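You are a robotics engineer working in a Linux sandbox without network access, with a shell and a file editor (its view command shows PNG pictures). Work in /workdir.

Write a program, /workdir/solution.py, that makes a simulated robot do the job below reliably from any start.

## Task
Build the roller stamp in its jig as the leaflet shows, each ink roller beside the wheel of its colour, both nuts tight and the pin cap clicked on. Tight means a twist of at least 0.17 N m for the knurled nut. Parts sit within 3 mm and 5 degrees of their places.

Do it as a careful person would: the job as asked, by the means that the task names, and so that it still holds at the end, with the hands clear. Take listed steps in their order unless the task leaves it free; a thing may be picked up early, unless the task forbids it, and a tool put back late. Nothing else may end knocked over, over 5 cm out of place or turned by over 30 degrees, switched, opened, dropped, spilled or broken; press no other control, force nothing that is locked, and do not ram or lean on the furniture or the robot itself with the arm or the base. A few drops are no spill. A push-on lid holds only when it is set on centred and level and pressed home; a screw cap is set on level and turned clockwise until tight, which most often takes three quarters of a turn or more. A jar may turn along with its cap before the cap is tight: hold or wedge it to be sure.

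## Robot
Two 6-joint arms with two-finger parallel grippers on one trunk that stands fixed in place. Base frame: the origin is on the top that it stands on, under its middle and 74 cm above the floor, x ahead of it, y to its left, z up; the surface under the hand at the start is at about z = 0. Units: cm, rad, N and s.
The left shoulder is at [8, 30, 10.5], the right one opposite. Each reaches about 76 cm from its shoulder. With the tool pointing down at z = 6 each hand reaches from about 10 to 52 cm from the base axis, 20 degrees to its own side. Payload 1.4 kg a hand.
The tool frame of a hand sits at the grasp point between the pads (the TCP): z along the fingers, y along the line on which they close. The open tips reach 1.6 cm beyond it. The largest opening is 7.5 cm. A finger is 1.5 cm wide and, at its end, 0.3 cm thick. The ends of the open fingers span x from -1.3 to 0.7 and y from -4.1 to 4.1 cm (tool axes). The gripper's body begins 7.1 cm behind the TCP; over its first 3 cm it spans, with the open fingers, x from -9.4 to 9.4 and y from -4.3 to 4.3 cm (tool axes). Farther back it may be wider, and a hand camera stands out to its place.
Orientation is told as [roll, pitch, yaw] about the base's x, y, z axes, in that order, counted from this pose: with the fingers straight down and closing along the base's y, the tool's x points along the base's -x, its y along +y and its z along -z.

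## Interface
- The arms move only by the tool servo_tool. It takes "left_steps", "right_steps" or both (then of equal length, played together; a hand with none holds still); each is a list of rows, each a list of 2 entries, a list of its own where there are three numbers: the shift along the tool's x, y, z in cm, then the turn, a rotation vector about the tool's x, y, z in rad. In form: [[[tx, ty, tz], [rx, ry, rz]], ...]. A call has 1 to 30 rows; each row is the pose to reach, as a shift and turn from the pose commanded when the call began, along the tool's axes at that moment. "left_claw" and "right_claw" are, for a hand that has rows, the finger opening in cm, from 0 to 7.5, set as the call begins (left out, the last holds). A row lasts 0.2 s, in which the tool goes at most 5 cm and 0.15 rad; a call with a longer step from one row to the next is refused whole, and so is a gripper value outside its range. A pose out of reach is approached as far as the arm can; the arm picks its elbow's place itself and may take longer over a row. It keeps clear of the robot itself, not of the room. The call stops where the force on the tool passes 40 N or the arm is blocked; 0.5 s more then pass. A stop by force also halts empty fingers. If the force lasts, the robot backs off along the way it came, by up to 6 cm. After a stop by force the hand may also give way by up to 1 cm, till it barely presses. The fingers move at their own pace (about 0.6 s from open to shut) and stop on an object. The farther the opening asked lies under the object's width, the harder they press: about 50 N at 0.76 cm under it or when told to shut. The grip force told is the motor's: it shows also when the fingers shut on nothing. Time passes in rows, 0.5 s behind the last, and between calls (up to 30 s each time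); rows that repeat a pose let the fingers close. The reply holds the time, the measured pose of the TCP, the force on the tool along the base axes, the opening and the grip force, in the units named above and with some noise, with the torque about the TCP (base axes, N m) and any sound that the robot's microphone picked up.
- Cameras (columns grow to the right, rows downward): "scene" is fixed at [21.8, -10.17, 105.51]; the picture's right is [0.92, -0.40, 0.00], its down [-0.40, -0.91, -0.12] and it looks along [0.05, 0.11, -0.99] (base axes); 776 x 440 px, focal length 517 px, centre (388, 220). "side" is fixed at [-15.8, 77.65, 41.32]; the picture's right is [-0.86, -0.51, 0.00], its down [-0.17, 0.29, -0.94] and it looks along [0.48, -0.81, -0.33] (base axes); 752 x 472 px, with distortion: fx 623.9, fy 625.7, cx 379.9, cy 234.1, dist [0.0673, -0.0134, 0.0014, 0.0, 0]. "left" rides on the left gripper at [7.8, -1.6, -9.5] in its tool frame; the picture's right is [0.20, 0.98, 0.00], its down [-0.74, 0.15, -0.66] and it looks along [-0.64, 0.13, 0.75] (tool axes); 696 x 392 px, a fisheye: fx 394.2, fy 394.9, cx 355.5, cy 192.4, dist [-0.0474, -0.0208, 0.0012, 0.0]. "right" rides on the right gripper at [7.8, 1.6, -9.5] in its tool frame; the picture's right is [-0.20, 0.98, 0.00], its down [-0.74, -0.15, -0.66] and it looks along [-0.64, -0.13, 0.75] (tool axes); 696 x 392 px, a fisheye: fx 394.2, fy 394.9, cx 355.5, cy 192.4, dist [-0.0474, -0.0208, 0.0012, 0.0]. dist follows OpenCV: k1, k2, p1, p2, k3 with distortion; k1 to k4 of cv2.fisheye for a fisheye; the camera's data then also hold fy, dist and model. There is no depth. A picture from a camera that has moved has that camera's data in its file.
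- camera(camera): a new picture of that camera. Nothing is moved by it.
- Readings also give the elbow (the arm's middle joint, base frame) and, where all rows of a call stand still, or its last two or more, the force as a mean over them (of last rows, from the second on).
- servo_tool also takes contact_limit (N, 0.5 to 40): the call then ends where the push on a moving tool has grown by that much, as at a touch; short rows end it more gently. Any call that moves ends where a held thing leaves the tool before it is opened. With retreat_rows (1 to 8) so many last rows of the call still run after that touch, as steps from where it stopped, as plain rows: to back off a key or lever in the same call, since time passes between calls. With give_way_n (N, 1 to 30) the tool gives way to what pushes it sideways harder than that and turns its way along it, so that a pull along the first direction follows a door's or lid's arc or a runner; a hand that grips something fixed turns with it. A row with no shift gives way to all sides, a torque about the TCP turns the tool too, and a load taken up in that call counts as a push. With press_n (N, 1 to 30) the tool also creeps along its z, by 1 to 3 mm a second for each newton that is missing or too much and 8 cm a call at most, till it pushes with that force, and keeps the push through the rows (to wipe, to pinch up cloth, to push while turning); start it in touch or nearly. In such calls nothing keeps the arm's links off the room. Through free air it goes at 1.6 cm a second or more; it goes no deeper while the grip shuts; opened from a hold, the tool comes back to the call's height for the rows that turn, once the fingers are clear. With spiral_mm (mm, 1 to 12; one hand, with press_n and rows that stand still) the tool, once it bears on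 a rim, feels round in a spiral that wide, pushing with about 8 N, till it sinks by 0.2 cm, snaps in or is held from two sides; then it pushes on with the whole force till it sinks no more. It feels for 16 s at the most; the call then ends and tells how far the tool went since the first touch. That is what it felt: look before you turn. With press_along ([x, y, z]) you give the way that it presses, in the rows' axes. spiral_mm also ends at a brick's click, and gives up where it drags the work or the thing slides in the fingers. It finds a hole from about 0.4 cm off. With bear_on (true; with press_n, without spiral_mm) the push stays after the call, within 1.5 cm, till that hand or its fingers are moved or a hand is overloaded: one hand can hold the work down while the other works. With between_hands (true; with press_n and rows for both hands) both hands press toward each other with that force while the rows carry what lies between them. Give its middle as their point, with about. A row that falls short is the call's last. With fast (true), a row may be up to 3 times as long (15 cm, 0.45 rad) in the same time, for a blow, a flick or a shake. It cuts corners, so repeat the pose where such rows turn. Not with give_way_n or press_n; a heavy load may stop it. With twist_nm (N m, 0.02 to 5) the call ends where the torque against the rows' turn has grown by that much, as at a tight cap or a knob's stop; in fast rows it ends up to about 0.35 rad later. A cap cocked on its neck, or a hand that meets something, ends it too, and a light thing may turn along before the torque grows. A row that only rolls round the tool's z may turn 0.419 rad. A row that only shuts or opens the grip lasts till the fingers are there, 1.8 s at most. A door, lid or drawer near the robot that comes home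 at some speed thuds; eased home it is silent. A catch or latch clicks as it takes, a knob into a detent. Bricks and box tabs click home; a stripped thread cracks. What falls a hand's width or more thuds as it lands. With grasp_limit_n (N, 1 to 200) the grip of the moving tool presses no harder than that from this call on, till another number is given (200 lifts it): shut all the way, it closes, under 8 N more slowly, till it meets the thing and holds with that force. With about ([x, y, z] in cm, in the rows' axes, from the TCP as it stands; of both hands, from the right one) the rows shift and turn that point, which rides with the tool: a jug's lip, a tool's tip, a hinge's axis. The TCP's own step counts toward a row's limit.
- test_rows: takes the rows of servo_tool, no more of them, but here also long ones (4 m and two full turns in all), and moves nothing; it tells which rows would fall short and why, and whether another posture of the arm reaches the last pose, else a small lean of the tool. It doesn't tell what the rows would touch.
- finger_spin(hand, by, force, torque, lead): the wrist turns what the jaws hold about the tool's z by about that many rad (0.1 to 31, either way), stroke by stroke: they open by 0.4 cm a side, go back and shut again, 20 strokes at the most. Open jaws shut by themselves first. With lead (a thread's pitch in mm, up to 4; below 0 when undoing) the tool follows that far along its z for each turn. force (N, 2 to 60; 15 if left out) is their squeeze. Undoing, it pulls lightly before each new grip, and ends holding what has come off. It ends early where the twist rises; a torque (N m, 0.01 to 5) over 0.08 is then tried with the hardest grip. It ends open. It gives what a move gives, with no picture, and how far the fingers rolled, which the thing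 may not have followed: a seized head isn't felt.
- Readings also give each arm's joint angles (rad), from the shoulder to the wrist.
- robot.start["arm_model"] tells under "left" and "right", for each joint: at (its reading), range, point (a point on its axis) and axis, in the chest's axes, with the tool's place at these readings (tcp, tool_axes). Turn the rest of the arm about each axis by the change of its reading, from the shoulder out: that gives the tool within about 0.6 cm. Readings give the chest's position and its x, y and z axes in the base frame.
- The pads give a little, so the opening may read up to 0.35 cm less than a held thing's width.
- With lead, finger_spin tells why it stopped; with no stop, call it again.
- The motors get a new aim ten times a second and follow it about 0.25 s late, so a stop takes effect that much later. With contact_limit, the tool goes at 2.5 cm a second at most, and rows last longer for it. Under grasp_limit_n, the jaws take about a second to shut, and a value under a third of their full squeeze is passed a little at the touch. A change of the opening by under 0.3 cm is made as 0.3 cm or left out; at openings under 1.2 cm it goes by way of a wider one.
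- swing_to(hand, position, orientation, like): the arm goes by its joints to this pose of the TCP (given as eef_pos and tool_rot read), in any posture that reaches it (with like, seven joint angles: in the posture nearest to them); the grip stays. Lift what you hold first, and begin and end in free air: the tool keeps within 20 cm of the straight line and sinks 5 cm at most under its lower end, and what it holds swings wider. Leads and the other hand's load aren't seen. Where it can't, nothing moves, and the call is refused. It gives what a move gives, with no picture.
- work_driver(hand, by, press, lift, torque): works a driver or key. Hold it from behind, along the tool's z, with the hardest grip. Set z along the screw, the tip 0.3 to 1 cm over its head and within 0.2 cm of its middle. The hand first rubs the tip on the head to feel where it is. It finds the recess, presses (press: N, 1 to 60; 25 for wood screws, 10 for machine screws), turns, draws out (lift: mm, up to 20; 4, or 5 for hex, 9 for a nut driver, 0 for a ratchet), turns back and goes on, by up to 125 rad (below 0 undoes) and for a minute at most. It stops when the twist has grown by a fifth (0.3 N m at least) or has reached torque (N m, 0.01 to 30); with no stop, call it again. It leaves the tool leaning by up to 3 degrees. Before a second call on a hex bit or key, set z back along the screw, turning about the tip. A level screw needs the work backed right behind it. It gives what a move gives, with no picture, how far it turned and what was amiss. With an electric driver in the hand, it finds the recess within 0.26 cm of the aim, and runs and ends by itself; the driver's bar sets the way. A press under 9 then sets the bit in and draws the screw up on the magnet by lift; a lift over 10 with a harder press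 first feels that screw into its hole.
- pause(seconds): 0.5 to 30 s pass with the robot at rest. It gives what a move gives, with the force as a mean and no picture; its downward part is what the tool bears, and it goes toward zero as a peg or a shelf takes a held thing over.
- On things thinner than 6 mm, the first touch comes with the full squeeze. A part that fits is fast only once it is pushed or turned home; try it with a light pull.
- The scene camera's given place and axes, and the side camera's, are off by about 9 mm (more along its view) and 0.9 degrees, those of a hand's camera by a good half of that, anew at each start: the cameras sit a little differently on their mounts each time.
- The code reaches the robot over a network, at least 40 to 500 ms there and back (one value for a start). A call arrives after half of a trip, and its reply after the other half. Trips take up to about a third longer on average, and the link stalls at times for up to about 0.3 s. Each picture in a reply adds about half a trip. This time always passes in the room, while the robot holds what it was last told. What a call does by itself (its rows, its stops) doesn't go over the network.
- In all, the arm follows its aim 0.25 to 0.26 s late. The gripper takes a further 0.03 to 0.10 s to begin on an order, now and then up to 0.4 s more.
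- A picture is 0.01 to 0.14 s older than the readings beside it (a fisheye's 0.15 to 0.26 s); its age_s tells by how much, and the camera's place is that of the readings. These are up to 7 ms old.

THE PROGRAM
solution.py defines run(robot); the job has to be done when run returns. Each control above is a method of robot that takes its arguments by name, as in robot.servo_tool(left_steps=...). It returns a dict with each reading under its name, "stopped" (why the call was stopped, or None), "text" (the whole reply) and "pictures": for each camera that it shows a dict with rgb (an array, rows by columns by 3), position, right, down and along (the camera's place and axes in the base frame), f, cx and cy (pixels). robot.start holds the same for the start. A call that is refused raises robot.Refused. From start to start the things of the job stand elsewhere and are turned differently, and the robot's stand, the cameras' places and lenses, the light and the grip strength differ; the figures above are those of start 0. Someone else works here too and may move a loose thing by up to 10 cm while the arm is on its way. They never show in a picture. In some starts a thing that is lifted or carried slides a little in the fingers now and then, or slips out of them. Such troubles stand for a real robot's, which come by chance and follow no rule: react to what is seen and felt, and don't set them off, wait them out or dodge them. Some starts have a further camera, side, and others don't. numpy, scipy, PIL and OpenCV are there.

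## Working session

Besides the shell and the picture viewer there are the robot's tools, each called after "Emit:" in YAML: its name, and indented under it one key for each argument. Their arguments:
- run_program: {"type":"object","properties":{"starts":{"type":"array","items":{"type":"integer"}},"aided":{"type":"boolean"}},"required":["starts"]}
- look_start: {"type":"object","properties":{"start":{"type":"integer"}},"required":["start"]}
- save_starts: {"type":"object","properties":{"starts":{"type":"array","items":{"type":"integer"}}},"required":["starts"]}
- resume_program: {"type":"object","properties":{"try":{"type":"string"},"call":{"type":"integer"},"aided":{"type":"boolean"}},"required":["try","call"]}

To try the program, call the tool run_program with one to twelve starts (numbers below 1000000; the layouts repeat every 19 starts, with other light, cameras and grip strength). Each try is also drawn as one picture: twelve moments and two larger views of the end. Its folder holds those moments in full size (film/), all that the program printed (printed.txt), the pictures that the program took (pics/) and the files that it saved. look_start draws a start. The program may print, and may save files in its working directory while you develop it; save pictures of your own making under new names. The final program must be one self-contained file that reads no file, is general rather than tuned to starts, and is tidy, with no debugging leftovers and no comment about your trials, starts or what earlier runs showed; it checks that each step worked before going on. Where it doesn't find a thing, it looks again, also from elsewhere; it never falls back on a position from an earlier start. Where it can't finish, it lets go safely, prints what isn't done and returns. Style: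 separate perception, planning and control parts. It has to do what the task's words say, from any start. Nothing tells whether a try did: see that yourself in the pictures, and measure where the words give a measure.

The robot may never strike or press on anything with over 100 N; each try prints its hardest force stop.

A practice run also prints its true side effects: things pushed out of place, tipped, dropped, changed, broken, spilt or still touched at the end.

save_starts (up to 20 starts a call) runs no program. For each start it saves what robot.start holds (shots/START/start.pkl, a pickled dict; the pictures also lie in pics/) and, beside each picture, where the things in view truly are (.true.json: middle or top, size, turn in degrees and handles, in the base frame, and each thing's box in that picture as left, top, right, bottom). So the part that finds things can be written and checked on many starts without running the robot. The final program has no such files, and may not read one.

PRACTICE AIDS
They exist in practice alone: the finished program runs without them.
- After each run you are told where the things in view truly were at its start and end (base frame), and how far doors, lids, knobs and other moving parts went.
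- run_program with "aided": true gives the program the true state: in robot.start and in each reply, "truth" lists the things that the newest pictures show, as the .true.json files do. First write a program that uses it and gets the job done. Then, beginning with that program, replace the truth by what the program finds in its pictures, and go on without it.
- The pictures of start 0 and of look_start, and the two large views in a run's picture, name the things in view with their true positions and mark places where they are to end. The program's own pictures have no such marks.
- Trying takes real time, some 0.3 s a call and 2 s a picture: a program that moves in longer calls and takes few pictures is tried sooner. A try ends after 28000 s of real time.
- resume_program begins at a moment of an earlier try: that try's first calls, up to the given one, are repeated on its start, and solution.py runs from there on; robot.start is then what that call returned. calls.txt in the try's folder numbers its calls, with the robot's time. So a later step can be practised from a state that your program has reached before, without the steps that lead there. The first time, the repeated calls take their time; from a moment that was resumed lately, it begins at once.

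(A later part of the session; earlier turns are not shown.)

```bash
cd /workdir && cat src/40_calibration.py src/45_table.py
```

```text
# ======================================================================================
# Perception: where the jig, the hands and their cameras truly are
# ======================================================================================

SIDES = ("left", "right")


class Calibration:
    """A Kalman filter over the jig, the frame in it, the part last looked at, and the errors of both arms."""

    JIG, PLAY, PART, SHAKE = np.split(np.arange(15), [3, 6, 9])
    FRAME_PLAY = np.array([0.04, 0.04, 0.005])

    # An arm's errors, as expected and how far they may be off: offsets of its joints that last, offsets
    # that hold only near the present posture, its camera's mount, its stand, and its joints' sag.
    EXPECTED = np.array([np.zeros(6)] * 4 + [[0, 0.008, 0.005, 0.01, 0.02, 0]])
    SPREAD = np.array([[0.012, 0.015, 0.015, 0.02, 0.02, 0.03], [0.0015, 0.0015, 0.002, 0.002, 0.002, 0.0025],
                       [0.4, 0.4, 0.6, 0.006, 0.006, 0.006], [0.4, 0.4, 0.25, 0.01, 0.012, 0.001],
                       [0.001, 0.008, 0.008, 0.01, 0.015, 0.001]])

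    def __init__(self, start):
        self.nominal = {side: Kinematics(start, side) for side in SIDES}
        self.state = np.r_[np.zeros(15), np.tile(self.EXPECTED.ravel(), 2)]
        self.spread = np.diag(np.r_[np.zeros(15), np.tile(self.SPREAD.ravel(), 2)] ** 2)
        self.posture = {side: np.zeros(6) for side in SIDES}

    @staticmethod
    def slots(side):
        return 15 + 30 * SIDES.index(side) + np.arange(30).reshape(5, 6)

    def restart(self, slots, values, deviations):
        self.state[slots] = values
        self.spread[slots], self.spread[:, slots] = 0.0, 0.0
        self.spread[slots, slots] = np.square(deviations)

    def expect_jig(self, rough):
        self.restart(self.JIG, (*rough[:2, 3], heading(rough)), (1.3, 1.3, 0.03))
        self.restart(self.PLAY, 0.0, self.FRAME_PLAY)

    def expect_frame_moved(self):
        self.spread[self.PLAY, self.PLAY] += self.FRAME_PLAY ** 2

    def flat(self, slots, state=None, z=0.0):
        return flat_pose(*(self.state if state is None else state)[slots], z)

    def jig(self, state=None):
        return self.flat(self.JIG, state)

    def frame(self, state=None):
        return self.jig(state) @ self.flat(self.PLAY, state)

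    def errors(self, side, state):
        return (self.state if state is None else state)[self.slots(side)]

    def kinematics(self, side, state=None):
        return self.nominal[side].displaced(self.errors(side, state)[3])

    def offsets(self, side, joints, state=None):
        lasting, local, _, _, sag = self.errors(side, state)
        return lasting + local + sag * self.nominal[side].loads(joints)

    def mount(self, side, state=None):
        return camera_mount(side) @ small_pose(self.errors(side, state)[2])

    def camera(self, view, state=None):
        joints = view.joints + self.offsets(view.side, view.joints, state)
        return self.kinematics(view.side, state).forward(joints) @ self.mount(view.side, state)

    def place(self, view):
        """Gives a hand's new picture its pose; the further the arm has moved, the less local offsets hold."""
        local = self.slots(view.side)[1]
        kept = 0.9 * np.exp(-np.linalg.norm(view.joints - self.posture[view.side]) / 0.4)
        self.posture[view.side] = view.joints
        self.state[local] *= kept
        self.spread[local] *= kept
        self.spread[:, local] *= kept
        self.spread[local, local] += (1 - kept ** 2) * self.SPREAD[1] ** 2
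        view.pose = self.camera(view)

    def match(self, view, bodies, frames_at, fixed):
        """Fits bodies to a picture, given their poses in the camera's axes as a function of the state.

        Returns the fit, and the matrix that turns its numbers into changes of the state.
        """
        self.restart(self.SHAKE, 0.0, [0.01] * 3 + [0.0007] * 3)

        def placing(state):
            return small_pose(state[self.SHAKE]) @ np.array(frames_at(state))

        values, vectors = np.linalg.eigh(self.spread)
        root = vectors * np.sqrt(np.maximum(values, 0))
        slope = jacobian(lambda state: placing(state)[:, :3].ravel(), self.state, 1e-6)
        _, sizes, ways = np.linalg.svd(slope @ root, full_matrices=False)
        gain = root @ ways[sizes > 1e-4].T
        return fit_outline(view, bodies, lambda x: placing(self.state + gain @ x), gain.shape[1], fixed), gain

    def learn(self, view, fit, gain, least):
        """Takes a fit into the state if it is well supported and not too far from what was expected."""
        if fit.support < least or fit.x @ fit.x > 50:
            return False
        known = np.eye(len(fit.x)) - np.linalg.inv(np.eye(len(fit.x)) + fit.information)
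        self.state, self.spread = self.state + gain @ fit.x, self.spread - gain @ known @ gain.T
        view.pose = self.camera(view)
        return True

    def learn_mount(self, view):
        fingers = finger_solids(view.width, True)
        return self.learn(view, *self.match(view, [fingers], lambda state: [inverse(self.mount(view.side, state))], ()), 0.75)

    def match_jig(self, view, stamp, fixed):
        def frames_at(state):
            return inverse(self.camera(view, state)) @ np.array([self.jig(state), self.frame(state)])

        return self.match(view, [BOARD, stamp], frames_at, fixed)

    def learn_jig(self, view, stamp, fixed):
        return self.learn(view, *self.match_jig(view, stamp, fixed), 0.6)

    def orient_jig(self, view, fixed):
        """Turns the jig's pose by half a turn if the picture shows the pin on the other side."""
        supports = []
        for _ in range(2):
            supports.append(self.match_jig(view, FRAME, fixed)[0].support)
            self.state[self.JIG[2]] += np.pi
        self.state[self.JIG[2]] = wrap(self.state[self.JIG[2]] + np.pi * (supports[1] > supports[0] + 0.05))

    def learn_part(self, view, part, fixed):
        """The exact pose of a part that is expected roughly; None if its outline isn't there."""
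        height = part.pose[2, 3]
        self.restart(self.PART, (*part.pose[:2, 3], heading(part.pose)), (0.6, 0.6, 0.04 * (part.shape is PLATE)))

        def frames_at(state):
            return [inverse(self.camera(view, state)) @ self.flat(self.PART, state, height)]

        found = self.learn(view, *self.match(view, [part.shape.solids], frames_at, fixed), 0.55)
        return self.flat(self.PART, z=height) if found else None
class Table:
    """What is known to stand where: the jig with the steps built so far, the leaflet, the loose parts."""

    def __init__(self, calibration):
        self.calibration = calibration
        self.leaflet = self.bars = None
        self.loose, self.built, self.doubted = [], [], []

    def stamp(self):
        """The frame and what is built on it, in its own axes."""
        return FRAME + [solid for step in self.built for solid in moved(step.shape.solids, pose((0, step.y, step.seat)))]

    def fixtures(self):
        placed = ((LEAFLET, self.leaflet), (BARS, self.bars))
        return STAND + [solid.moved(frame) for solid, frame in placed if frame is not None]

    def hulls(self, without=()):
        return [part.shape.hull.moved(part.pose) for part in self.loose if all(part is not other for other in without)]

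    def structures(self):
        """All but the loose parts, as it looks."""
        return (moved(BOARD, self.calibration.jig(), False) + moved(self.stamp(), self.calibration.frame(), False)
                + self.fixtures())

    def obstacles(self, without=()):
        built = [step.shape.hull.moved(pose((0, step.y, step.seat))) for step in self.built]
        return moved(BOARD + FRAME + built, self.calibration.frame()) + self.fixtures() + self.hulls(without)

    def parts(self, shape):
        return [part for part in self.loose if part.shape is shape]

    def missing(self):
        """The shapes of which fewer are known to lie about than are still needed."""
        needed = [step.shape for step in STEPS[len(self.built):]]
        return [shape for shape in needed if sum(self.credit(part) > 0.7 for part in self.parts(shape)) < needed.count(shape)]

    def credit(self, part):
        """A sighting's score, less for each time that a closer look there came to nothing."""
        return part.score - 0.15 * sum(other.shape is part.shape and apart(other.pose, part.pose) < 2 for other in self.doubted)

    def replace(self, part, *others):
        self.loose = [other for other in self.loose if other is not part] + list(others)

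    def survey(self, view, robot_solids):
        """Takes in the loose parts that a picture shows and returns them; those that it lacks lose credit."""
        shapes = list(dict.fromkeys(step.shape for step in STEPS[len(self.built):]))
        seen = find_plate(view, self.structures() + robot_solids)[:1] if PLATE in shapes else []
        if seen and self.bars is None:
            self.bars = flat_pose(*seen[0].pose[:2, 3], heading(seen[0].pose))
        if seen and apart(seen[0].pose, self.bars) > 2.5:
            seen = [seen[0]._replace(pose=shifted(seen[0].pose, -UP * PLATE_REST))]
        around = self.structures() + robot_solids
        plates = [solid for part in seen or self.parts(PLATE) for solid in moved(PLATE.solids, part.pose)]
        seen += find_round_parts(view, [shape for shape in shapes if shape is not PLATE], around + plates)
        tops = np.array([part.pose[:3, 3] + UP * part.shape.height for part in self.loose]).reshape(-1, 3)
        earlier = [part._replace(score=part.score * (0.6 if shown else 0.98))
                   for part, shown in zip(self.loose, in_sight(view, tops, around)) if part.shape in shapes]
        earlier = [part for part in earlier if all(apart(part.pose, new.pose) > new.shape.radius for new in seen
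                                                   if new.shape is part.shape)]
        self.loose = [part for part in distinct(seen + earlier) if part.score > 0.35]
        return [part for part in self.loose if any(part is new for new in seen)]
```

```bash
cd /workdir && cat src/50_planning.py src/60_control.py
```

```text
# ======================================================================================
# Planning: where the hand has room, how to hold each part, and how to get there
# ======================================================================================

TILTS = (0.0, 0.1, 0.2, 0.32, 0.45, 0.6)
YAWS = np.linspace(-np.pi, np.pi, 36, endpoint=False)


@lru_cache(maxsize=None)
def hand_spheres(side, width):
    """Middles and radii of spheres that fill the gripper and its camera, in the tool's axes."""
    sections, spheres = np.array(FINGER).T, []
    for z in (1.45, 1.1, 0.6, 0.0, -0.7, -1.4, -2.2, -3.1, -4.1, -5.2):
        front, back, inner, outer = (np.interp(-z, -sections[0], values) for values in sections[1:])
        radius = (outer - inner) / 2
        spheres += [(x, sign * (width / 2 + inner + radius), z, radius)
                    for x in np.linspace(back + radius, front - radius, 4 if z > 0.5 else 6) for sign in (-1, 1)]
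    spheres += [(x, y, -7.5, 1.3) for x in np.linspace(-8.1, -0.5, 5) for y in np.linspace(-3.3, 3.3, 5)]
    camera = camera_mount(side)[:3, 3]
    spheres += [(*(camera + [0.5, 0, -0.5]), 2.3)] + [(x, camera[1] * x / 8, -11.2, 1.2) for x in (0.0, 2.0, 4.0)]
    return np.array(spheres + [(-4.4, 0, z, 3.3) for z in (-11.0, -14.5)])


def load_spheres(shape, held):
    """Spheres round a part that sits in the tool's axes at `held`."""
    middles = [(0, y, z) for y in ((-6.2, -3.1, 0, 3.1, 6.2) if shape is PLATE else (0,))
               for z in np.arange(0.3, shape.height, 1.5)]
    radius = min(shape.radius, 0.8)
    ring = (shape.radius - radius) * rot(YAWS[::6, None] * UP)[:, 0]
    return np.array([(*point, radius) for middle in middles for point in apply(held, ring + middle)])


def clearance(kinematics, joints, spheres, obstacles, floor=True, enough=3.0):
    """For each row of joint angles, the least gap between the arm and the obstacles."""
    tool, hinges = kinematics.chain(joints)
    links = np.linspace(hinges[:, 1], hinges[:, 2], 5, axis=1)
    points = np.concatenate([spheres[:, :3] @ tool[:, :3, :3].transpose(0, 2, 1) + tool[:, None, :3, 3],
                             links, hinges[:, 3:]], 1)
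    radii = np.broadcast_to(np.r_[spheres[:, 3], np.full(6, 4.8)], points.shape[:2])
    gaps = np.minimum(points[..., 2] - radii, enough) if floor else np.full(radii.shape, enough)
    low, high = points - (radii + enough)[..., None], points + (radii + enough)[..., None]
    for solid in obstacles:
        least, most = solid.corners.min(0), solid.corners.max(0)
        rows = np.flatnonzero(np.all((low.min(1) < most) & (high.max(1) > least), axis=-1))
        row, column = np.nonzero(np.all((low[rows] < most) & (high[rows] > least), axis=-1))
        near = rows[row], column
        gaps[near] = np.minimum(gaps[near], solid.distance(points[near]) - radii[near])
    return gaps.min(1)


def hand_axes(tilt, yaw):
    """The tool's axes; `tilt` points the fingers away from the camera."""
    return rot(UP * yaw) @ rot([0, -tilt, 0]) @ TOOL_DOWN


def hold(shape, tilt, yaw):
    """The tool's pose on a part, in the part's frame."""
    axes = hand_axes(tilt, yaw)
    return pose(UP * (shape.pinch + 0.6 * np.sin(tilt)) - axes @ TIP, axes)


def grasp(part, tilt, yaw):
    """The tool's pose on a loose part, with the fingertips kept off the table."""
    return shifted(part.pose @ hold(part.shape, tilt, yaw), UP * max(0.0, 0.03 - part.pose[2, 3] - part.shape.pinch))


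def headroom(shape):
    """How far above its grasp the hand is clear of a part."""
    return max(shape.height - shape.pinch, 1.6)


def column(frame, rises):
    """A pose at several heights."""
    return np.array([shifted(frame, UP * rise) for rise in rises])


def column_room(kinematics, tools, rises, spheres, obstacles):
    """For each tool pose and rise: the joints' room to their limits, and the gap to the obstacles."""
    joints, room = (a.reshape(len(tools), len(rises), -1) for a in
                    kinematics.solve(np.concatenate([column(tool, rises) for tool in tools])))
    gaps = np.zeros(room.shape[:2])
    reached = room[..., 0] > 0
    if reached.any():
        gaps[reached] = clearance(kinematics, joints[reached], spheres, obstacles, floor=False, enough=2.0)
    return room[..., 0], gaps


def tightness(room, gap):
    """A cost that grows as a joint nears its limit or the hand nears something; inf if it's too near."""
    return np.where((room > 0.035) & (gap > 0.1), (0.06 / np.maximum(room, 0.01)) ** 2 + (0.5 / np.maximum(gap, 0.01)) ** 2, np.inf)


Pick = namedtuple("Pick", "cost side tilt yaw opening part")
Place = namedtuple("Place", "cost yaw release sweep")
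COST = attrgetter("cost")


def plan_picks(kinematics, side, tilt, part, obstacles):
    """The ways to take a part off the table, or to set it down there."""
    shape = part.shape
    yaws = np.array([-np.pi / 2, np.pi / 2]) if shape is PLATE else YAWS
    tools = np.array([grasp(part, tilt, yaw) for yaw in yaws])
    rises = np.r_[0.0, 0.7, 1.5, np.linspace(2.5, headroom(shape) + 3.0, 3)]
    eyes = (tools @ camera_mount(side))[:, :3, 3] + UP * 2.0
    middle = part.pose[:3, 3] + UP * shape.height
    _, depth = nearest_solid(moved(obstacles, pose(-middle)), unit(eyes - middle))
    hidden = 4.0 * (depth < np.linalg.norm(eyes - middle, axis=1))
    picks = []
    for margin, extra in ((0.8, 0.0), (0.35, 2.0)):
        opening = 2 * (shape.radius + margin)
        room, gaps = column_room(kinematics, tools, rises, hand_spheres(side, opening), obstacles)
        costs = tightness(room.min(1), gaps.min(1)) + hidden + extra
        picks += [Pick(cost, side, tilt, yaw, opening, part) for cost, yaw in zip(costs, yaws) if np.isfinite(cost)]
    return sorted(picks, key=COST)


def plan_places(kinematics, side, tool, step, frame, obstacles):
    """The ways to lead a part down its rod with the tool at a pose in the part's frame. Each has the
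    part's yaw, the height at which the hand has to let go, and how far it can turn a nut from there."""
    shape = step.shape
    yaws = np.zeros(1) if shape is PLATE else YAWS
    tools = np.array([frame @ flat_pose(0, step.y, yaw) @ tool for yaw in yaws])
    heights = np.r_[step.top + 1.5, np.linspace(step.top, step.seat, int((step.top - step.seat) / 0.7) + 2)]
    above = [solid for solid in obstacles if solid.corners[:, 2].max() > step.seat + shape.pinch + 0.05]
    width = 2 * shape.radius + (0.8 if shape is NUT else 0.3)
    room, gaps = column_room(kinematics, tools, heights, hand_spheres(side, width), above)
    room, gaps = np.minimum.accumulate(room, 1), np.minimum.accumulate(gaps, 1)
    costs = tightness(room, gaps) + 0.3 * (heights - step.seat) + np.maximum(heights - step.seat - 4.0, 0) * 3
    costs[:, heights > max(step.top - 1.3, step.seat + 0.01)] = np.inf
    releases, costs, sweeps = heights[costs.argmin(1)], costs.min(1), np.zeros(len(yaws))
    if shape is NUT:
        free = np.cumprod([np.roll(costs < 2.5, k) for k in range(len(yaws))], axis=0)
        sweeps = (free.sum(0) - 1) * 2 * np.pi / len(yaws)
        costs = np.where(sweeps > 0.6, costs + 8 / np.maximum(sweeps, 0.1), np.inf)
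    return sorted(Place(*values) for values in zip(costs, yaws, releases, sweeps) if np.isfinite(values[0]))


class Planner:
    """Chooses the hand, the part and the grasp for a step."""

    TILT_COST, DOUBT_COST, FAIR_COST = 4.0, 40.0, 20.0

    def __init__(self, table, step):
        self.table, self.step = table, step
        self.arms = {side: table.calibration.kinematics(side) for side in SIDES}
        self.place_cost = lru_cache(maxsize=None)(self.place_cost)

    def place_cost(self, side, tilt, yaw=0.0):
        obstacles = self.table.obstacles(self.table.parts(self.step.shape))
        places = plan_places(self.arms[side], side, hold(self.step.shape, tilt, yaw), self.step,
                             self.table.calibration.frame(), obstacles)
        return (places[0].cost if places else np.inf) + self.TILT_COST * tilt

    def picks(self, part, leaving):
        """The best way to take a part for each hand and tilt; for the plate also for each side of it."""
        obstacles, count = self.table.obstacles([leaving]), 4 if part.shape is PLATE else 1
        return [pick for side, tilt in product(SIDES, TILTS)
                for pick in plan_picks(self.arms[side], side, tilt, part, obstacles)[:count]]

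    def through(self, pick):
        """A pick with the cost of the placing that follows it."""
        return pick._replace(cost=pick.cost + self.place_cost(pick.side, pick.tilt, pick.yaw * (pick.part.shape is PLATE)))

    def relays(self, picks, spots):
        """For some spots on the table: a pick, and a way to set that part down there for a better grasp."""
        part = picks[0].part
        for spot in spots:
            ways = self.picks(part._replace(pose=flat_pose(*spot[:2], heading(self.table.calibration.jig()))), part)
            onward = min((self.through(way).cost for way in ways), default=np.inf)
            for pick, way in product(picks, ways):
                if (pick.side, pick.tilt) == (way.side, way.tilt) and (part.shape is not PLATE or pick.yaw == way.yaw):
                    yield pick._replace(cost=pick.cost + way.cost + self.TILT_COST * pick.tilt + onward + 10), way

    def choose(self, spots):
        """The best pick, and where to set the part down if it can't go to its rod with that grasp."""
        options = []
        parts = sorted(self.table.parts(self.step.shape), key=self.table.credit, reverse=True)
        for part in parts:
            doubt = self.DOUBT_COST * (self.table.credit(parts[0]) - self.table.credit(part))
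            if doubt < min((pick.cost for pick, _ in options), default=np.inf):
                picks = [pick._replace(cost=pick.cost + doubt) for pick in self.picks(part, part)]
                options += [(self.through(pick), None) for pick in picks]
                if picks and min(pick.cost for pick, _ in options) > self.FAIR_COST:
                    options += self.relays(picks, spots)
        options = [option for option in options if np.isfinite(option[0].cost)]
        return min(options, key=lambda option: option[0].cost, default=(None, None))

    def regrasp(self):
        """The best hand and tilt for a part that is on its rod."""
        return min(product(SIDES, TILTS), key=lambda way: self.place_cost(*way))


def plan_spots(table, view, shape, count=6):
    """Bare spots on the table before the jig, well apart from each other, where both hands may reach."""
    jig = table.calibration.jig()[:3, 3]
    places = np.array(list(product(np.arange(12, jig[0] + 6, 2.0), np.arange(-24, 24.1, 2.0), [0.0])))
    size = np.abs(shape.hull.corners[:, :2]).max()
    gaps = np.min([solid.distance(places + UP * 0.3) for solid in table.obstacles()], axis=0) - size
    merits = np.minimum(gaps, 6.0) - 0.25 * np.linalg.norm(places - [24.0, jig[1] / 3, 0.0], axis=1)
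    merits[(gaps < 1.0) | ~find_bare_spots(view, places, size + 0.5)] = -np.inf
    spots = []
    while len(spots) < count and np.isfinite(merits.max()):
        spots.append(places[merits.argmax()])
        merits[np.linalg.norm(places - spots[-1], axis=1) < 5.0] = -np.inf
    return spots


def first_clear(kinematics, side, tools, obstacles):
    """The first of some tool poses that the arm reaches with room to spare, as a list of one or none."""
    room, gaps = column_room(kinematics, tools, [0.0], hand_spheres(side, 7.5), obstacles)
    return [tool for tool, fits in zip(tools, (room[:, 0] > 0.08) & (gaps[:, 0] > 1.5)) if fits][:1]


def plan_jig_views(kinematics, side, jig, obstacles):
    """Tool poses from which the hand's camera sees the jig, from several sides."""
    dx, dy, _ = jig[:3, 3] - kinematics.base
    views = []
    for turn, lead in ((0.0, 0.65), (0.8, 0.55), (-0.8, 0.55), (0.0, 0.45)):
        tools = [flat_pose(*jig[:2, 3], np.arctan2(dy, dx) + turn * share)
                 @ pose((-(height - 5) * np.tan(lead + tilt), 0, height), hand_axes(tilt, 0)) @ pose(-camera_mount(side)[:3, 3])
                 for share, height, tilt in product((1.0, 0.7, 0.4), (27, 24), TILTS[:-1])]
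        views += first_clear(kinematics, side, tools, obstacles)
    return views


def plan_lookouts(kinematics, side, obstacles):
    """Tool poses from which the hand's camera sees the table round the arm."""
    views = []
    for swing, reach in ((-0.2, 14), (-0.2, 32), (0.4, 32), (0.4, 14), (1.0, 14), (1.0, 32)):
        tools = [flat_pose(*kinematics.base[:2], kinematics.hand * swing) @ pose((reach, 0, 19), hand_axes(tilt, 0))
                 for tilt in (-0.2, *TILTS)]
        views += first_clear(kinematics, side, tools, obstacles)
    return views


def joint_path(corners, step=0.08):
    """Rows of joint angles, at most a step apart, along straight lines through some corners."""
    legs = [np.linspace(a, b, int(np.abs(b - a).max() / step) + 2)[1:] for a, b in zip(corners, corners[1:]) if (a != b).any()]
    return np.vstack(legs or corners[-1:])


def route(kinematics, start, goal, spheres, obstacles):
    """Rows of joint angles from start to goal: the shortest of some arches that keeps clear."""
    lifts = np.array([[0, 0, 0, 0, 0, 0], [0, -0.12, -0.03, 0, 0, 0], [0, -0.3, 0.05, -0.05, 0, 0], [0, -0.6, 0.3, -0.15, 0, 0]])
    ends = clearance(kinematics, np.array([start, goal]), spheres, obstacles)
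    options = []
    for up, down in product(lifts, lifts):
        corners = [start, *np.clip([start + up, goal + down], *(kinematics.limits + [0.05, -0.05]).T), goal]
        path = joint_path(corners, 0.03)
        along = np.cumsum(np.linalg.norm(np.diff(kinematics.forward(np.vstack([start, path]))[:, :3, 3], axis=0), axis=1))
        wanted = np.minimum(np.minimum(ends[0] + 0.2 * along, ends[1] + 0.2 * (along[-1] - along)) - 0.3, 2.5)
        lack = max(0.0, (wanted - clearance(kinematics, path, spheres, obstacles)).max())
        options.append((200 * lack + along[-1], len(options), corners))
        if not lack and len(options) == 1:
            break
    return joint_path(min(options)[2])
# ======================================================================================
# Control: one arm
# ======================================================================================

class Mishap(Exception):
    """Something didn't go as it should."""


class Arm:
    """Leads an arm along paths of true joint angles, with its friction and play allowed for."""

    FRICTION = np.array([8.0, 9.0, 20.0, 20.5, 17.5, 18.0]) / 1000
    DROOP = np.array([0.0, -3.5, -2.5, 0.0, 0.0, 0.0]) / 1000
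    PLAY = np.array([3.0, 1.2, 0.0, 1.0, 1.0, 3.3]) / 1000

    def __init__(self, robot, side, calibration):
        self.robot, self.side, self.calibration = robot, side, calibration
        self.nominal = calibration.nominal[side]
        self.way = np.zeros(6)
        self.read(robot.start)
        self.command = self.reading.copy()

    def call(self, control, **arguments):
        try:
            return getattr(self.robot, control)(**arguments)
        except self.robot.Refused as refusal:
            raise Mishap(f"the {self.side} arm refused a move: {refusal}") from refusal

    def read(self, reply):
        axes = Rotation.from_euler("xyz", reply[f"{self.side}_tool_rot"]).as_matrix() @ TOOL_DOWN
        self.reading = self.nominal.solve(pose(reply[f"{self.side}_eef_pos"], axes))[0]
        self.width = reply[f"{self.side}_width"]
        self.reply = reply

    @property
    def kinematics(self):
        return self.calibration.kinematics(self.side)

    @property
    def joints(self):
        return self.reading - self.PLAY * self.way + self.calibration.offsets(self.side, self.reading)

    @property
    def tool(self):
        return self.kinematics.forward(self.joints)

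    def aim(self, joints, way):
        """The command that brings the joints to these angles, moving the given way."""
        friction = self.FRICTION + np.eye(6)[1] * 0.0226 * abs(self.nominal.loads(joints)[1] + 0.03)
        reading = joints - self.calibration.offsets(self.side, joints - self.joints + self.reading)
        return np.clip(reading + way * (friction + self.PLAY) + self.DROOP, *self.nominal.limits.T)

    def follow(self, path, width=None, rest=1):
        """Goes through rows of joint angles; a joint that turns round is first wound up for it."""
        commands, last, way = [], self.joints, self.way
        for joints in path:
            turned = np.where(np.abs(joints - last) > 0.0012, np.sign(joints - last), way)
            if not commands and (turned != way).any():
                commands.append(np.where(turned != way, self.aim(last, turned), self.command))
            way, last = turned, np.where(np.abs(joints - last) > 0.0012, joints, last)
            commands.append(self.aim(joints, way))
        self.way = way
        self.send(commands + commands[-1:] * rest, width)

    def send(self, commands, width=None, **options):
        """Sends joint commands as rows of tool poses."""
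        rows, last = [], self.command
        for command in commands:
            step = pose_step(self.nominal.forward(last), self.nominal.forward(command))
            count = int(max(np.linalg.norm(step[:3]) / 4.5, np.linalg.norm(step[3:]) / 0.135)) + 1
            rows += list(np.linspace(last, command, count + 1)[1:])
            last = command
        for first in range(0, len(rows), 30):
            origin = self.nominal.forward(self.command)
            steps = [pose_step(origin, self.nominal.forward(row)).reshape(2, 3).tolist() for row in rows[first:first + 30]]
            claw = {} if width is None else {f"{self.side}_claw": float(np.clip(width, 0, 7.5))}
            self.read(self.call("servo_tool", **{f"{self.side}_steps": steps}, **claw, **options))
            self.command = rows[first:first + 30][-1]
            if self.reply["stopped"]:
                self.command = self.reading.copy()
                raise Mishap(self.reply["stopped"])

    def anchor(self):
        """Commands an absolute pose, in free air, so that the rows' starting point is known."""
        self.command = np.clip(self.command, *(self.nominal.limits + [0.02, -0.02]).T)
        target = self.nominal.forward(self.command)
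        angles = Rotation.from_matrix(target[:3, :3] @ TOOL_DOWN).as_euler("xyz")
        self.read(self.call("swing_to", hand=self.side, position=target[:3, 3].tolist(), orientation=angles.tolist(),
                            like=np.insert(self.command, 2, 0.0).tolist()))

    def grip(self, width, **options):
        self.send([self.command], width, **options)

    def look(self):
        view = View(self.robot.camera(camera=self.side)["pictures"][self.side])
        told = self.nominal.solve(view.camera.told @ inverse(camera_mount(self.side)))[0]
        view.side, view.width, view.joints = self.side, self.width, told - self.PLAY * self.way
        self.reading = told
        self.calibration.place(view)
        return view
```

```bash
cd /workdir && cat src/65_hand.py src/70_job.py
```

```text
# ======================================================================================
# Control: what a hand does with the parts
# ======================================================================================

class Hand(Arm):
    """An arm that knows the table: it travels round things, lands exactly and measures what it sees."""

    PARKED = np.array([-1.0, -0.6, 2.0, 1.3, np.pi / 2, 0.0])
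    STIFFNESS = np.array([60.0, 60.0, 60.0, 40.0, 10.0, 10.0])
    FULL_GRIP, FIRM_GRIP, LIGHT_GRIP = 200, 50, 10
    TIGHT = 0.32

    # Where to aim beside a rod, in turn, while a part doesn't go on: x, y and (for the plate) yaw.
    SEARCH = ((0, 0, 0), (0, 0, 0), (0.13, 0, 0), (-0.13, 0, 0), (0, 0.13, 0.012), (0, -0.13, -0.012))

    def __init__(self, robot, side, table):
        super().__init__(robot, side, table.calibration)
        self.table = table
        self.mount_views = 0
        self.shape = self.held = self.origin = None
        self.way_out = None
        self.on_rod = False

    # ---- Moving ----

    def joints_for(self, tool):
        return self.kinematics.solve(tool)[0]

    def travel(self, joints, width=None):
        spheres = hand_spheres(self.side, round(max(self.width, width or 0.0), 1))
        if self.shape:
            spheres = np.vstack([spheres, load_spheres(self.shape, self.held)])
        self.follow(route(self.kinematics, self.joints, joints, spheres, self.table.obstacles()), width, rest=0)

    def fold(self):
        """Goes to the parking place without knowing the table: up, in, and round at that height."""
        raised = self.joints + [0, -0.35, 0, 0, 0, 0]
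        corners = [self.joints, raised, np.r_[raised[0], self.PARKED[1:]], self.PARKED]
        self.follow(joint_path(corners))
        self.anchor()

    def park(self):
        if np.abs(self.joints - self.PARKED).max() > 0.1:
            self.travel(self.PARKED)
            self.anchor()

    def slide(self, tool, pace=0.8, rest=1):
        """Goes straight to a pose, by `pace` cm a row."""
        shift = (self.tool - tool)[:3, 3]
        shares = np.linspace(1, 0, int(np.linalg.norm(shift) / pace) + 2)[1:]
        self.follow(self.joints_for(np.array([shifted(tool, shift * share) for share in shares])), rest=rest)

    def land(self, tool, width=None):
        """Comes down to a pose with every joint already moving the way that it goes on from there."""
        joints = self.joints_for(tool)
        onward = joints - self.joints_for(shifted(tool, UP * 0.8))
        way = np.where(np.abs(onward) > 0.002, np.sign(onward), 1.0)
        start = joints - way * np.maximum(np.abs(onward), 0.012)
        if np.abs(start - self.joints).max() > 0.06:
            self.travel(start, width)
        else:
            self.follow([start], width, rest=0)
        self.follow(np.linspace(start, joints, 3)[1:])
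        self.command = self.command + 0.6 * np.clip(self.joints - joints, -0.01, 0.01)

    def rise(self):
        """Goes back up from between the things that it has reached into."""
        way_out, self.way_out = self.way_out, None
        if way_out is not None:
            self.slide(way_out, 1.2, rest=0)

    # ---- Looking ----

    def look(self):
        view = super().look()
        if self.mount_views < 4 and self.shape is None and self.way_out is None:
            self.mount_views += self.calibration.learn_mount(view)
        return view

    def own_solids(self, view):
        """The fingers, and what they hold, in the base frame as a picture of this hand has them."""
        solids = finger_solids(self.width) + (moved(self.shape.solids, self.held) if self.shape else [])
        return moved(solids, view.pose @ inverse(self.calibration.mount(self.side)), False)

    def beside_jig(self, view):
        """What may hide the jig or show behind it, in the camera's axes."""
        return moved(self.own_solids(view) + self.table.fixtures() + self.table.hulls(), inverse(view.pose))

    def measure_jig(self, view):
        return self.calibration.learn_jig(view, self.table.stamp(), self.beside_jig(view))

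    def measure_part(self, view, part):
        """The part in its exact place; None if its outline doesn't show where it's expected."""
        around = self.own_solids(view) + self.table.structures() + self.table.hulls([part])
        exact = self.calibration.learn_part(view, part, moved(around, inverse(view.pose)))
        if exact is None:
            return None
        self.table.replace(part, part := part._replace(pose=exact))
        return part

    def measure_load(self, view):
        """Finds how the load sits in the fingers, and that it still does."""
        if not self.holds():
            raise Mishap(f"the {self.shape.name} is not in the fingers")
        mount = self.calibration.mount(self.side)
        around = moved(self.table.structures() + self.table.hulls(), inverse(view.pose))
        held = fit_load(view, self.shape, self.held, mount, moved(finger_solids(self.width), inverse(mount)) + around)
        self.held = self.held if held is None else held

    def holds(self):
        return self.shape is not None and -0.45 < self.width - 2 * self.shape.radius < 0.25

    def judge(self, view, step):
        """Whether a picture shows the step's part on its rod; None if it can't tell."""
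        rest = step.top - 0.15 if step.shape is NUT else step.seat
        solids = moved(step.shape.solids, self.calibration.frame() @ pose((0, step.y, rest)))
        gain = presence(view, solids, self.own_solids(view) + self.table.structures() + self.table.hulls())
        return None if gain is None or abs(gain) < 0.1 else gain > 0

    # ---- Taking parts and setting them down ----

    def confirm(self, part):
        """The part as a close look finds it."""
        view = self.look()
        seen = [other for other in self.table.survey(view, self.own_solids(view))
                if other.shape is part.shape and apart(other.pose, part.pose) < 2.0]
        if not seen and part.shape is PLATE:
            seen = self.table.parts(PLATE)
        exact = self.measure_part(view, seen[0]) if seen else None
        if exact is None:
            self.table.doubted.append(part)
            raise Mishap(f"the {part.shape.name} is not where it was seen")
        return exact

    def take(self, pick):
        shape, clear = pick.part.shape, headroom(pick.part.shape)
        self.land(shifted(grasp(pick.part, pick.tilt, pick.yaw), UP * (clear + 3.0)), pick.opening)
        part = self.confirm(pick.part)
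        picks = plan_picks(self.kinematics, self.side, pick.tilt, part, self.table.obstacles([part]))
        if not picks:
            raise Mishap(f"there is no room to take the {shape.name}")
        pick = min(picks, key=lambda other: other.cost + 5 * abs(wrap(other.yaw - pick.yaw)))
        self.land(shifted(grasp(part, pick.tilt, pick.yaw), UP * (clear + 0.6)), pick.opening)
        part = self.measure_part(self.look(), part) or part
        tool = grasp(part, pick.tilt, pick.yaw)
        if apart(tool, self.tool) > 0.08:
            self.land(shifted(tool, UP * (clear + 0.6)))
        self.way_out = shifted(tool, UP * 3.0)
        self.slide(tool, 0.5, rest=2)
        short = (self.tool - tool)[2, 3]
        if short > 0.5:
            raise Mishap(f"the fingers met something beside the {shape.name}")
        if short > 0.12:
            self.follow([self.joints_for(shifted(tool, UP * (short + 0.1)))])
        self.grip(0.0, grasp_limit_n=self.FULL_GRIP)
        self.shape, self.held = shape, inverse(self.tool) @ part.pose
        self.held[1, 3] = 0.0
        if not self.holds():
            self.release()
            raise Mishap(f"the fingers did not close on the {shape.name}")
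        self.table.replace(part)
        self.origin = pick._replace(part=part)
        self.slide(self.way_out, 1.0)
        self.way_out = None
        self.measure_load(self.look())

    def release(self):
        self.grip(2 * self.shape.radius + 0.8)
        self.shape, self.on_rod = None, False

    def set_down(self, way):
        """Stands the load on the table, as the reverse of a pick."""
        axes = grasp(way.part, way.tilt, way.yaw)[:3, :3] @ self.held[:3, :3]
        tool = flat_pose(*way.part.pose[:2, 3], heading(axes), way.part.pose[2, 3]) @ inverse(self.held)
        self.land(shifted(tool, UP * 3.0))
        self.way_out = shifted(tool, UP * (headroom(self.shape) + 1.5))
        self.slide(tool, 0.5, rest=2)
        self.release()
        self.table.loose.append(way.part)
        self.rise()

    def withdraw(self):
        """Lets go of what it holds where that is safe, and parks."""
        if self.holds() and not self.on_rod:
            self.rise()
            self.set_down(self.origin)
        if self.shape or self.width < 1.0:
            self.grip(max(self.width + 0.8, 3.0))
        self.shape, self.on_rod = None, False
        self.rise()
        self.park()

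    # ---- Working at the rods ----

    def over(self, step, yaw, height, beside=(0, 0, 0), held=None):
        """The tool's pose for a part at a height on its rod."""
        x, y, turn = beside
        return self.calibration.frame() @ flat_pose(x, step.y + y, yaw + turn, height) @ inverse(self.held if held is None else held)

    def load_offset(self, step):
        """Where the load is, from the top of its rod."""
        return apply(inverse(self.calibration.frame()), (self.tool @ self.held)[:3, 3]) - [0, step.y, step.top]

    def choose_place(self, step, near=None):
        places = plan_places(self.kinematics, self.side, inverse(self.held), step, self.calibration.frame(), self.table.obstacles())
        if not places:
            raise Mishap(f"the {step.shape.name} can't be brought to its rod in this grasp")
        return min(places, key=lambda place: place.cost + (0 if near is None else 10 * abs(wrap(place.yaw - near.yaw))))

    def hover(self, step, place, beside):
        """Brings the load just over its rod, as exactly as the camera tells."""
        self.land(self.over(step, place.yaw, step.top + 1.2, beside))
        view = self.look()
        self.measure_load(view)
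        if not self.measure_jig(view):
            self.land(self.over(step, place.yaw, step.top + 1.5, (-0.5, 0.5, 0)))
            self.measure_jig(self.look())
        for _ in range(3):
            self.land(self.over(step, place.yaw, step.top + 0.4, beside))
            if np.linalg.norm(self.load_offset(step)[:2] - beside[:2]) < 0.07:
                break

    def thread(self, step):
        """Brings the load onto its rod, and returns the way that it's placed."""
        place = self.choose_place(step)
        depth = 0.3 if step.shape is NUT else min(1.2, step.top - step.seat + 0.1)
        for beside in self.SEARCH:
            self.hover(step, place, beside)
            self.way_out = self.over(step, place.yaw, step.top + 1.5)
            self.slide(self.over(step, place.yaw, step.top - depth, beside), 0.3, rest=2)
            self.calibration.expect_frame_moved()
            if step.shape is NUT or self.load_offset(step)[2] < -0.5 * depth:
                self.on_rod = True
                return place
            self.rise()
        raise Mishap(f"the {step.shape.name} does not go onto its rod")

    def mount(self, step):
        """Puts the load on its rod and lets go; tells whether a picture shows it there (None: unsure)."""
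        place = self.thread(step)
        if step.shape is NUT:
            self.grip(0.0, grasp_limit_n=self.LIGHT_GRIP)
            self.turn(step, place.yaw, place.yaw - place.sweep, step.top - 0.3)
            place = place._replace(yaw=place.yaw - place.sweep)
        elif step.shape is not CAP:
            self.slide(self.over(step, place.yaw, place.release + 0.05), 0.7, rest=2)
        self.way_out = self.over(step, place.yaw, step.top + 1.5)
        self.release()
        self.slide(shifted(self.tool, UP * 1.5), 1.0)
        view = self.look()
        self.table.built.append(step)
        self.measure_jig(view)
        self.table.built.pop()
        self.rise()
        return self.judge(view, step)

    def turn(self, step, start, end, height, rest=1):
        """Swings the tool round a rod."""
        yaws = np.linspace(start, end, int(abs(end - start) / 0.12) + 2)[1:]
        self.follow(self.joints_for(np.array([self.over(step, yaw, height) for yaw in yaws])), rest=rest)

    def straddle(self, step, tilt):
        """Brings the open fingers round a part that is on its rod."""
        self.held = inverse(hold(step.shape, tilt, 0.0))
        place, opening = self.choose_place(step), 2 * step.shape.radius + 0.8
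        self.land(self.over(step, place.yaw, step.top + 1.5), opening)
        if not self.measure_jig(self.look()):
            raise Mishap("the stamp does not show as it should")
        self.land(self.over(step, place.yaw, step.top + 1.2))
        self.way_out = self.over(step, place.yaw, step.top + 1.5)
        self.slide(self.over(step, place.yaw, step.seat + 0.05), 0.5)
        return place

    def nudge(self, step, yaw, by):
        """Turns clockwise by a little and returns the torque against that (N m)."""
        self.turn(step, yaw, yaw - by, step.seat + 0.05, rest=2)
        return self.reply[f"{self.side}_torque"][2]

    def tighten(self, step, tilt):
        """Runs a nut down with a light grip, stroke by stroke; each begins with a firm try whether it's tight."""
        place, height = self.straddle(step, tilt), step.seat + 0.05
        low, opening = place.yaw - place.sweep, 2 * NUT.radius + 0.8
        friction = self.nudge(step, place.yaw, 0.06)
        yaw = place.yaw - 0.06
        for _ in range(int(60 / place.sweep)):
            self.turn(step, yaw, place.yaw, height)
            self.grip(0.0, grasp_limit_n=self.FIRM_GRIP)
            if abs(self.width - 2 * NUT.radius) > 0.45:
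                raise Mishap("the nut is not on its rod")
            yaw, twist = place.yaw - 0.06, self.nudge(step, place.yaw, 0.06) - friction
            while 0.1 < twist < self.TIGHT and yaw - 0.03 > low:
                yaw, twist = yaw - 0.03, self.nudge(step, yaw, 0.03) - friction
            if twist >= self.TIGHT:
                self.turn(step, yaw, yaw + 0.03, height)
                self.grip(opening)
                self.rise()
                return
            self.grip(0.0, grasp_limit_n=self.LIGHT_GRIP)
            self.turn(step, yaw, low, height)
            self.grip(opening)
            yaw = low
        raise Mishap("the nut does not get tight")

    def click(self, step, tilt):
        """Pushes the cap straight down, harder and harder, until it's heard to snap."""
        self.straddle(step, tilt)
        self.grip(0.0, grasp_limit_n=self.FULL_GRIP)
        if abs(self.width - 2 * CAP.radius) > 0.35:
            raise Mishap("the pin cap is not on its pin")
        base, heard = self.command, ""
        lever = jacobian(lambda joints: (self.kinematics.forward(joints) @ self.held)[2, 3] / 100, self.joints)
        for force in range(6, 34, 3):
            pushing = base - lever * force / self.STIFFNESS
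            self.send([*np.linspace(self.command, pushing, 3)[1:], pushing, pushing])
            heard = self.reply.get("heard") or ""
            if "snap" in heard:
                break
        self.send(np.linspace(self.command, base, 6)[1:])
        self.grip(2 * CAP.radius + 0.8)
        self.rise()
        if "snap" not in heard:
            raise Mishap("the pin cap does not click on")
# ======================================================================================
# The job
# ======================================================================================

class Job:
    """Goes through the leaflet's steps; after a mishap it withdraws, looks again and tries anew."""

    TRIES = 8

    def __init__(self, robot):
        self.robot = robot
        self.calibration = Calibration(robot.start)
        self.table = Table(self.calibration)
        self.hands = {side: Hand(robot, side, self.table) for side in SIDES}
        self.scene_pose = None
        self.unsure = False

    def use(self, side=None):
        """Parks the other hand, or both."""
        for hand in self.hands.values():
            if hand.side != side:
                hand.park()
        return self.hands.get(side)

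    def arm_solids(self):
        return [solid for hand in self.hands.values() for solid in arm_solids(hand.kinematics, hand.joints)]

    def scene_view(self):
        self.use()
        view = View(self.robot.camera(camera="scene")["pictures"]["scene"])
        view.pose = view.pose if self.scene_pose is None else self.scene_pose
        return view

    def hand_views(self, plan):
        """Each hand with its pictures from the tool poses that plan(hand) gives."""
        for hand in self.hands.values():
            for tool in plan(hand):
                self.use(hand.side).land(tool, 7.5)
                yield hand, hand.look()

    def lookouts(self):
        return self.hand_views(lambda hand: plan_lookouts(hand.kinematics, hand.side, self.table.obstacles()))

    def jig_views(self):
        return self.hand_views(lambda hand: plan_jig_views(hand.kinematics, hand.side, self.calibration.jig(), self.table.obstacles()))

    def get_bearings(self):
        """Finds the jig, and measures the hands and all cameras against it."""
        for hand in self.hands.values():
            hand.fold()
        scene = self.scene_view()
        views = chain([scene], (view for _, view in self.lookouts()))
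        rough = next((jig for jig in map(find_jig, views) if jig is not None), None)
        if rough is None:
            raise Mishap("the jig is nowhere to be seen")
        self.calibration.expect_jig(rough)
        self.map_table(scene)
        measured = 0
        for hand, view in self.jig_views():
            measured += hand.measure_jig(view)
            if measured == 2:
                self.calibration.orient_jig(view, hand.beside_jig(view))
        if measured < 2:
            raise Mishap("the jig can't be measured")
        self.scene_pose = scene.pose = fit_camera(scene, moved(BOARD + FRAME, self.calibration.frame()))
        self.use()
        self.map_table(scene)

    def map_table(self, scene):
        self.table.leaflet, self.table.bars, self.table.loose = find_leaflet(scene, self.calibration.jig()), None, []
        self.table.survey(scene, self.arm_solids())

    def look_for(self, shapes):
        """Looks round the table with the hands until parts of these shapes are found."""
        if set(shapes) & set(self.table.missing()):
            for hand, view in self.lookouts():
                self.table.survey(view, hand.own_solids(view))
                if not set(shapes) & set(self.table.missing()):
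                    break

    def is_mounted(self, step):
        for hand, view in self.jig_views():
            hand.measure_jig(view)
            verdict = hand.judge(view, step)
            if verdict is not None:
                return verdict
        return None

    def fetch(self, step):
        """The hand that has taken the step's part, in a grasp with which it can mount it."""
        for _ in range(3):
            scene = self.scene_view()
            self.table.survey(scene, self.arm_solids())
            self.look_for([step.shape])
            pick, way = Planner(self.table, step).choose(plan_spots(self.table, scene, step.shape))
            if pick is None:
                break
            hand = self.use(pick.side)
            hand.take(pick)
            if way is None:
                return hand
            hand.set_down(way)
        raise Mishap(f"no {step.shape.name} can be taken to its rod")

    def mount(self, step):
        if not (self.unsure and self.is_mounted(step)):
            self.unsure = False
            hand = self.fetch(step)
            self.unsure = True
            if not hand.mount(step) and self.is_mounted(step) is False:
                raise Mishap(f"the {step.shape.name} is not in its place")
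        self.unsure = False
        self.table.built.append(step)

    def tighten(self, step):
        side, tilt = Planner(self.table, step).regrasp()
        self.use(side).tighten(step, tilt)

    def click(self, step):
        side, tilt = Planner(self.table, step).regrasp()
        self.use(side).click(step, tilt)

    def tasks(self):
        """What there is to do, each with its name."""
        tasks = [("finding the jig", self.get_bearings)]
        for step in STEPS:
            tasks.append((f"mounting the {step.shape.name}", partial(self.mount, step)))
            if step.shape is NUT:
                tasks.append(("tightening the nut", partial(self.tighten, step)))
        return tasks + [("clicking on the pin cap", partial(self.click, STEPS[-1]))]

    def withdraw(self):
        for hand in self.hands.values():
            for _ in range(3):
                try:
                    hand.withdraw()
                    break
                except Mishap as mishap:
                    print(f"while withdrawing: {mishap}")

    def attempt(self, name, task):
        for _ in range(self.TRIES):
            try:
                task()
                return True
            except Mishap as mishap:
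                print(f"{name}: {mishap}")
                self.withdraw()
        return False


def run(robot):
    job = Job(robot)
    tasks = job.tasks()
    while tasks and job.attempt(*tasks[0]):
        del tasks[0]
    job.withdraw()
    print("Not done: " + ", ".join(name for name, _ in tasks) if tasks else "The stamp is built.")
```

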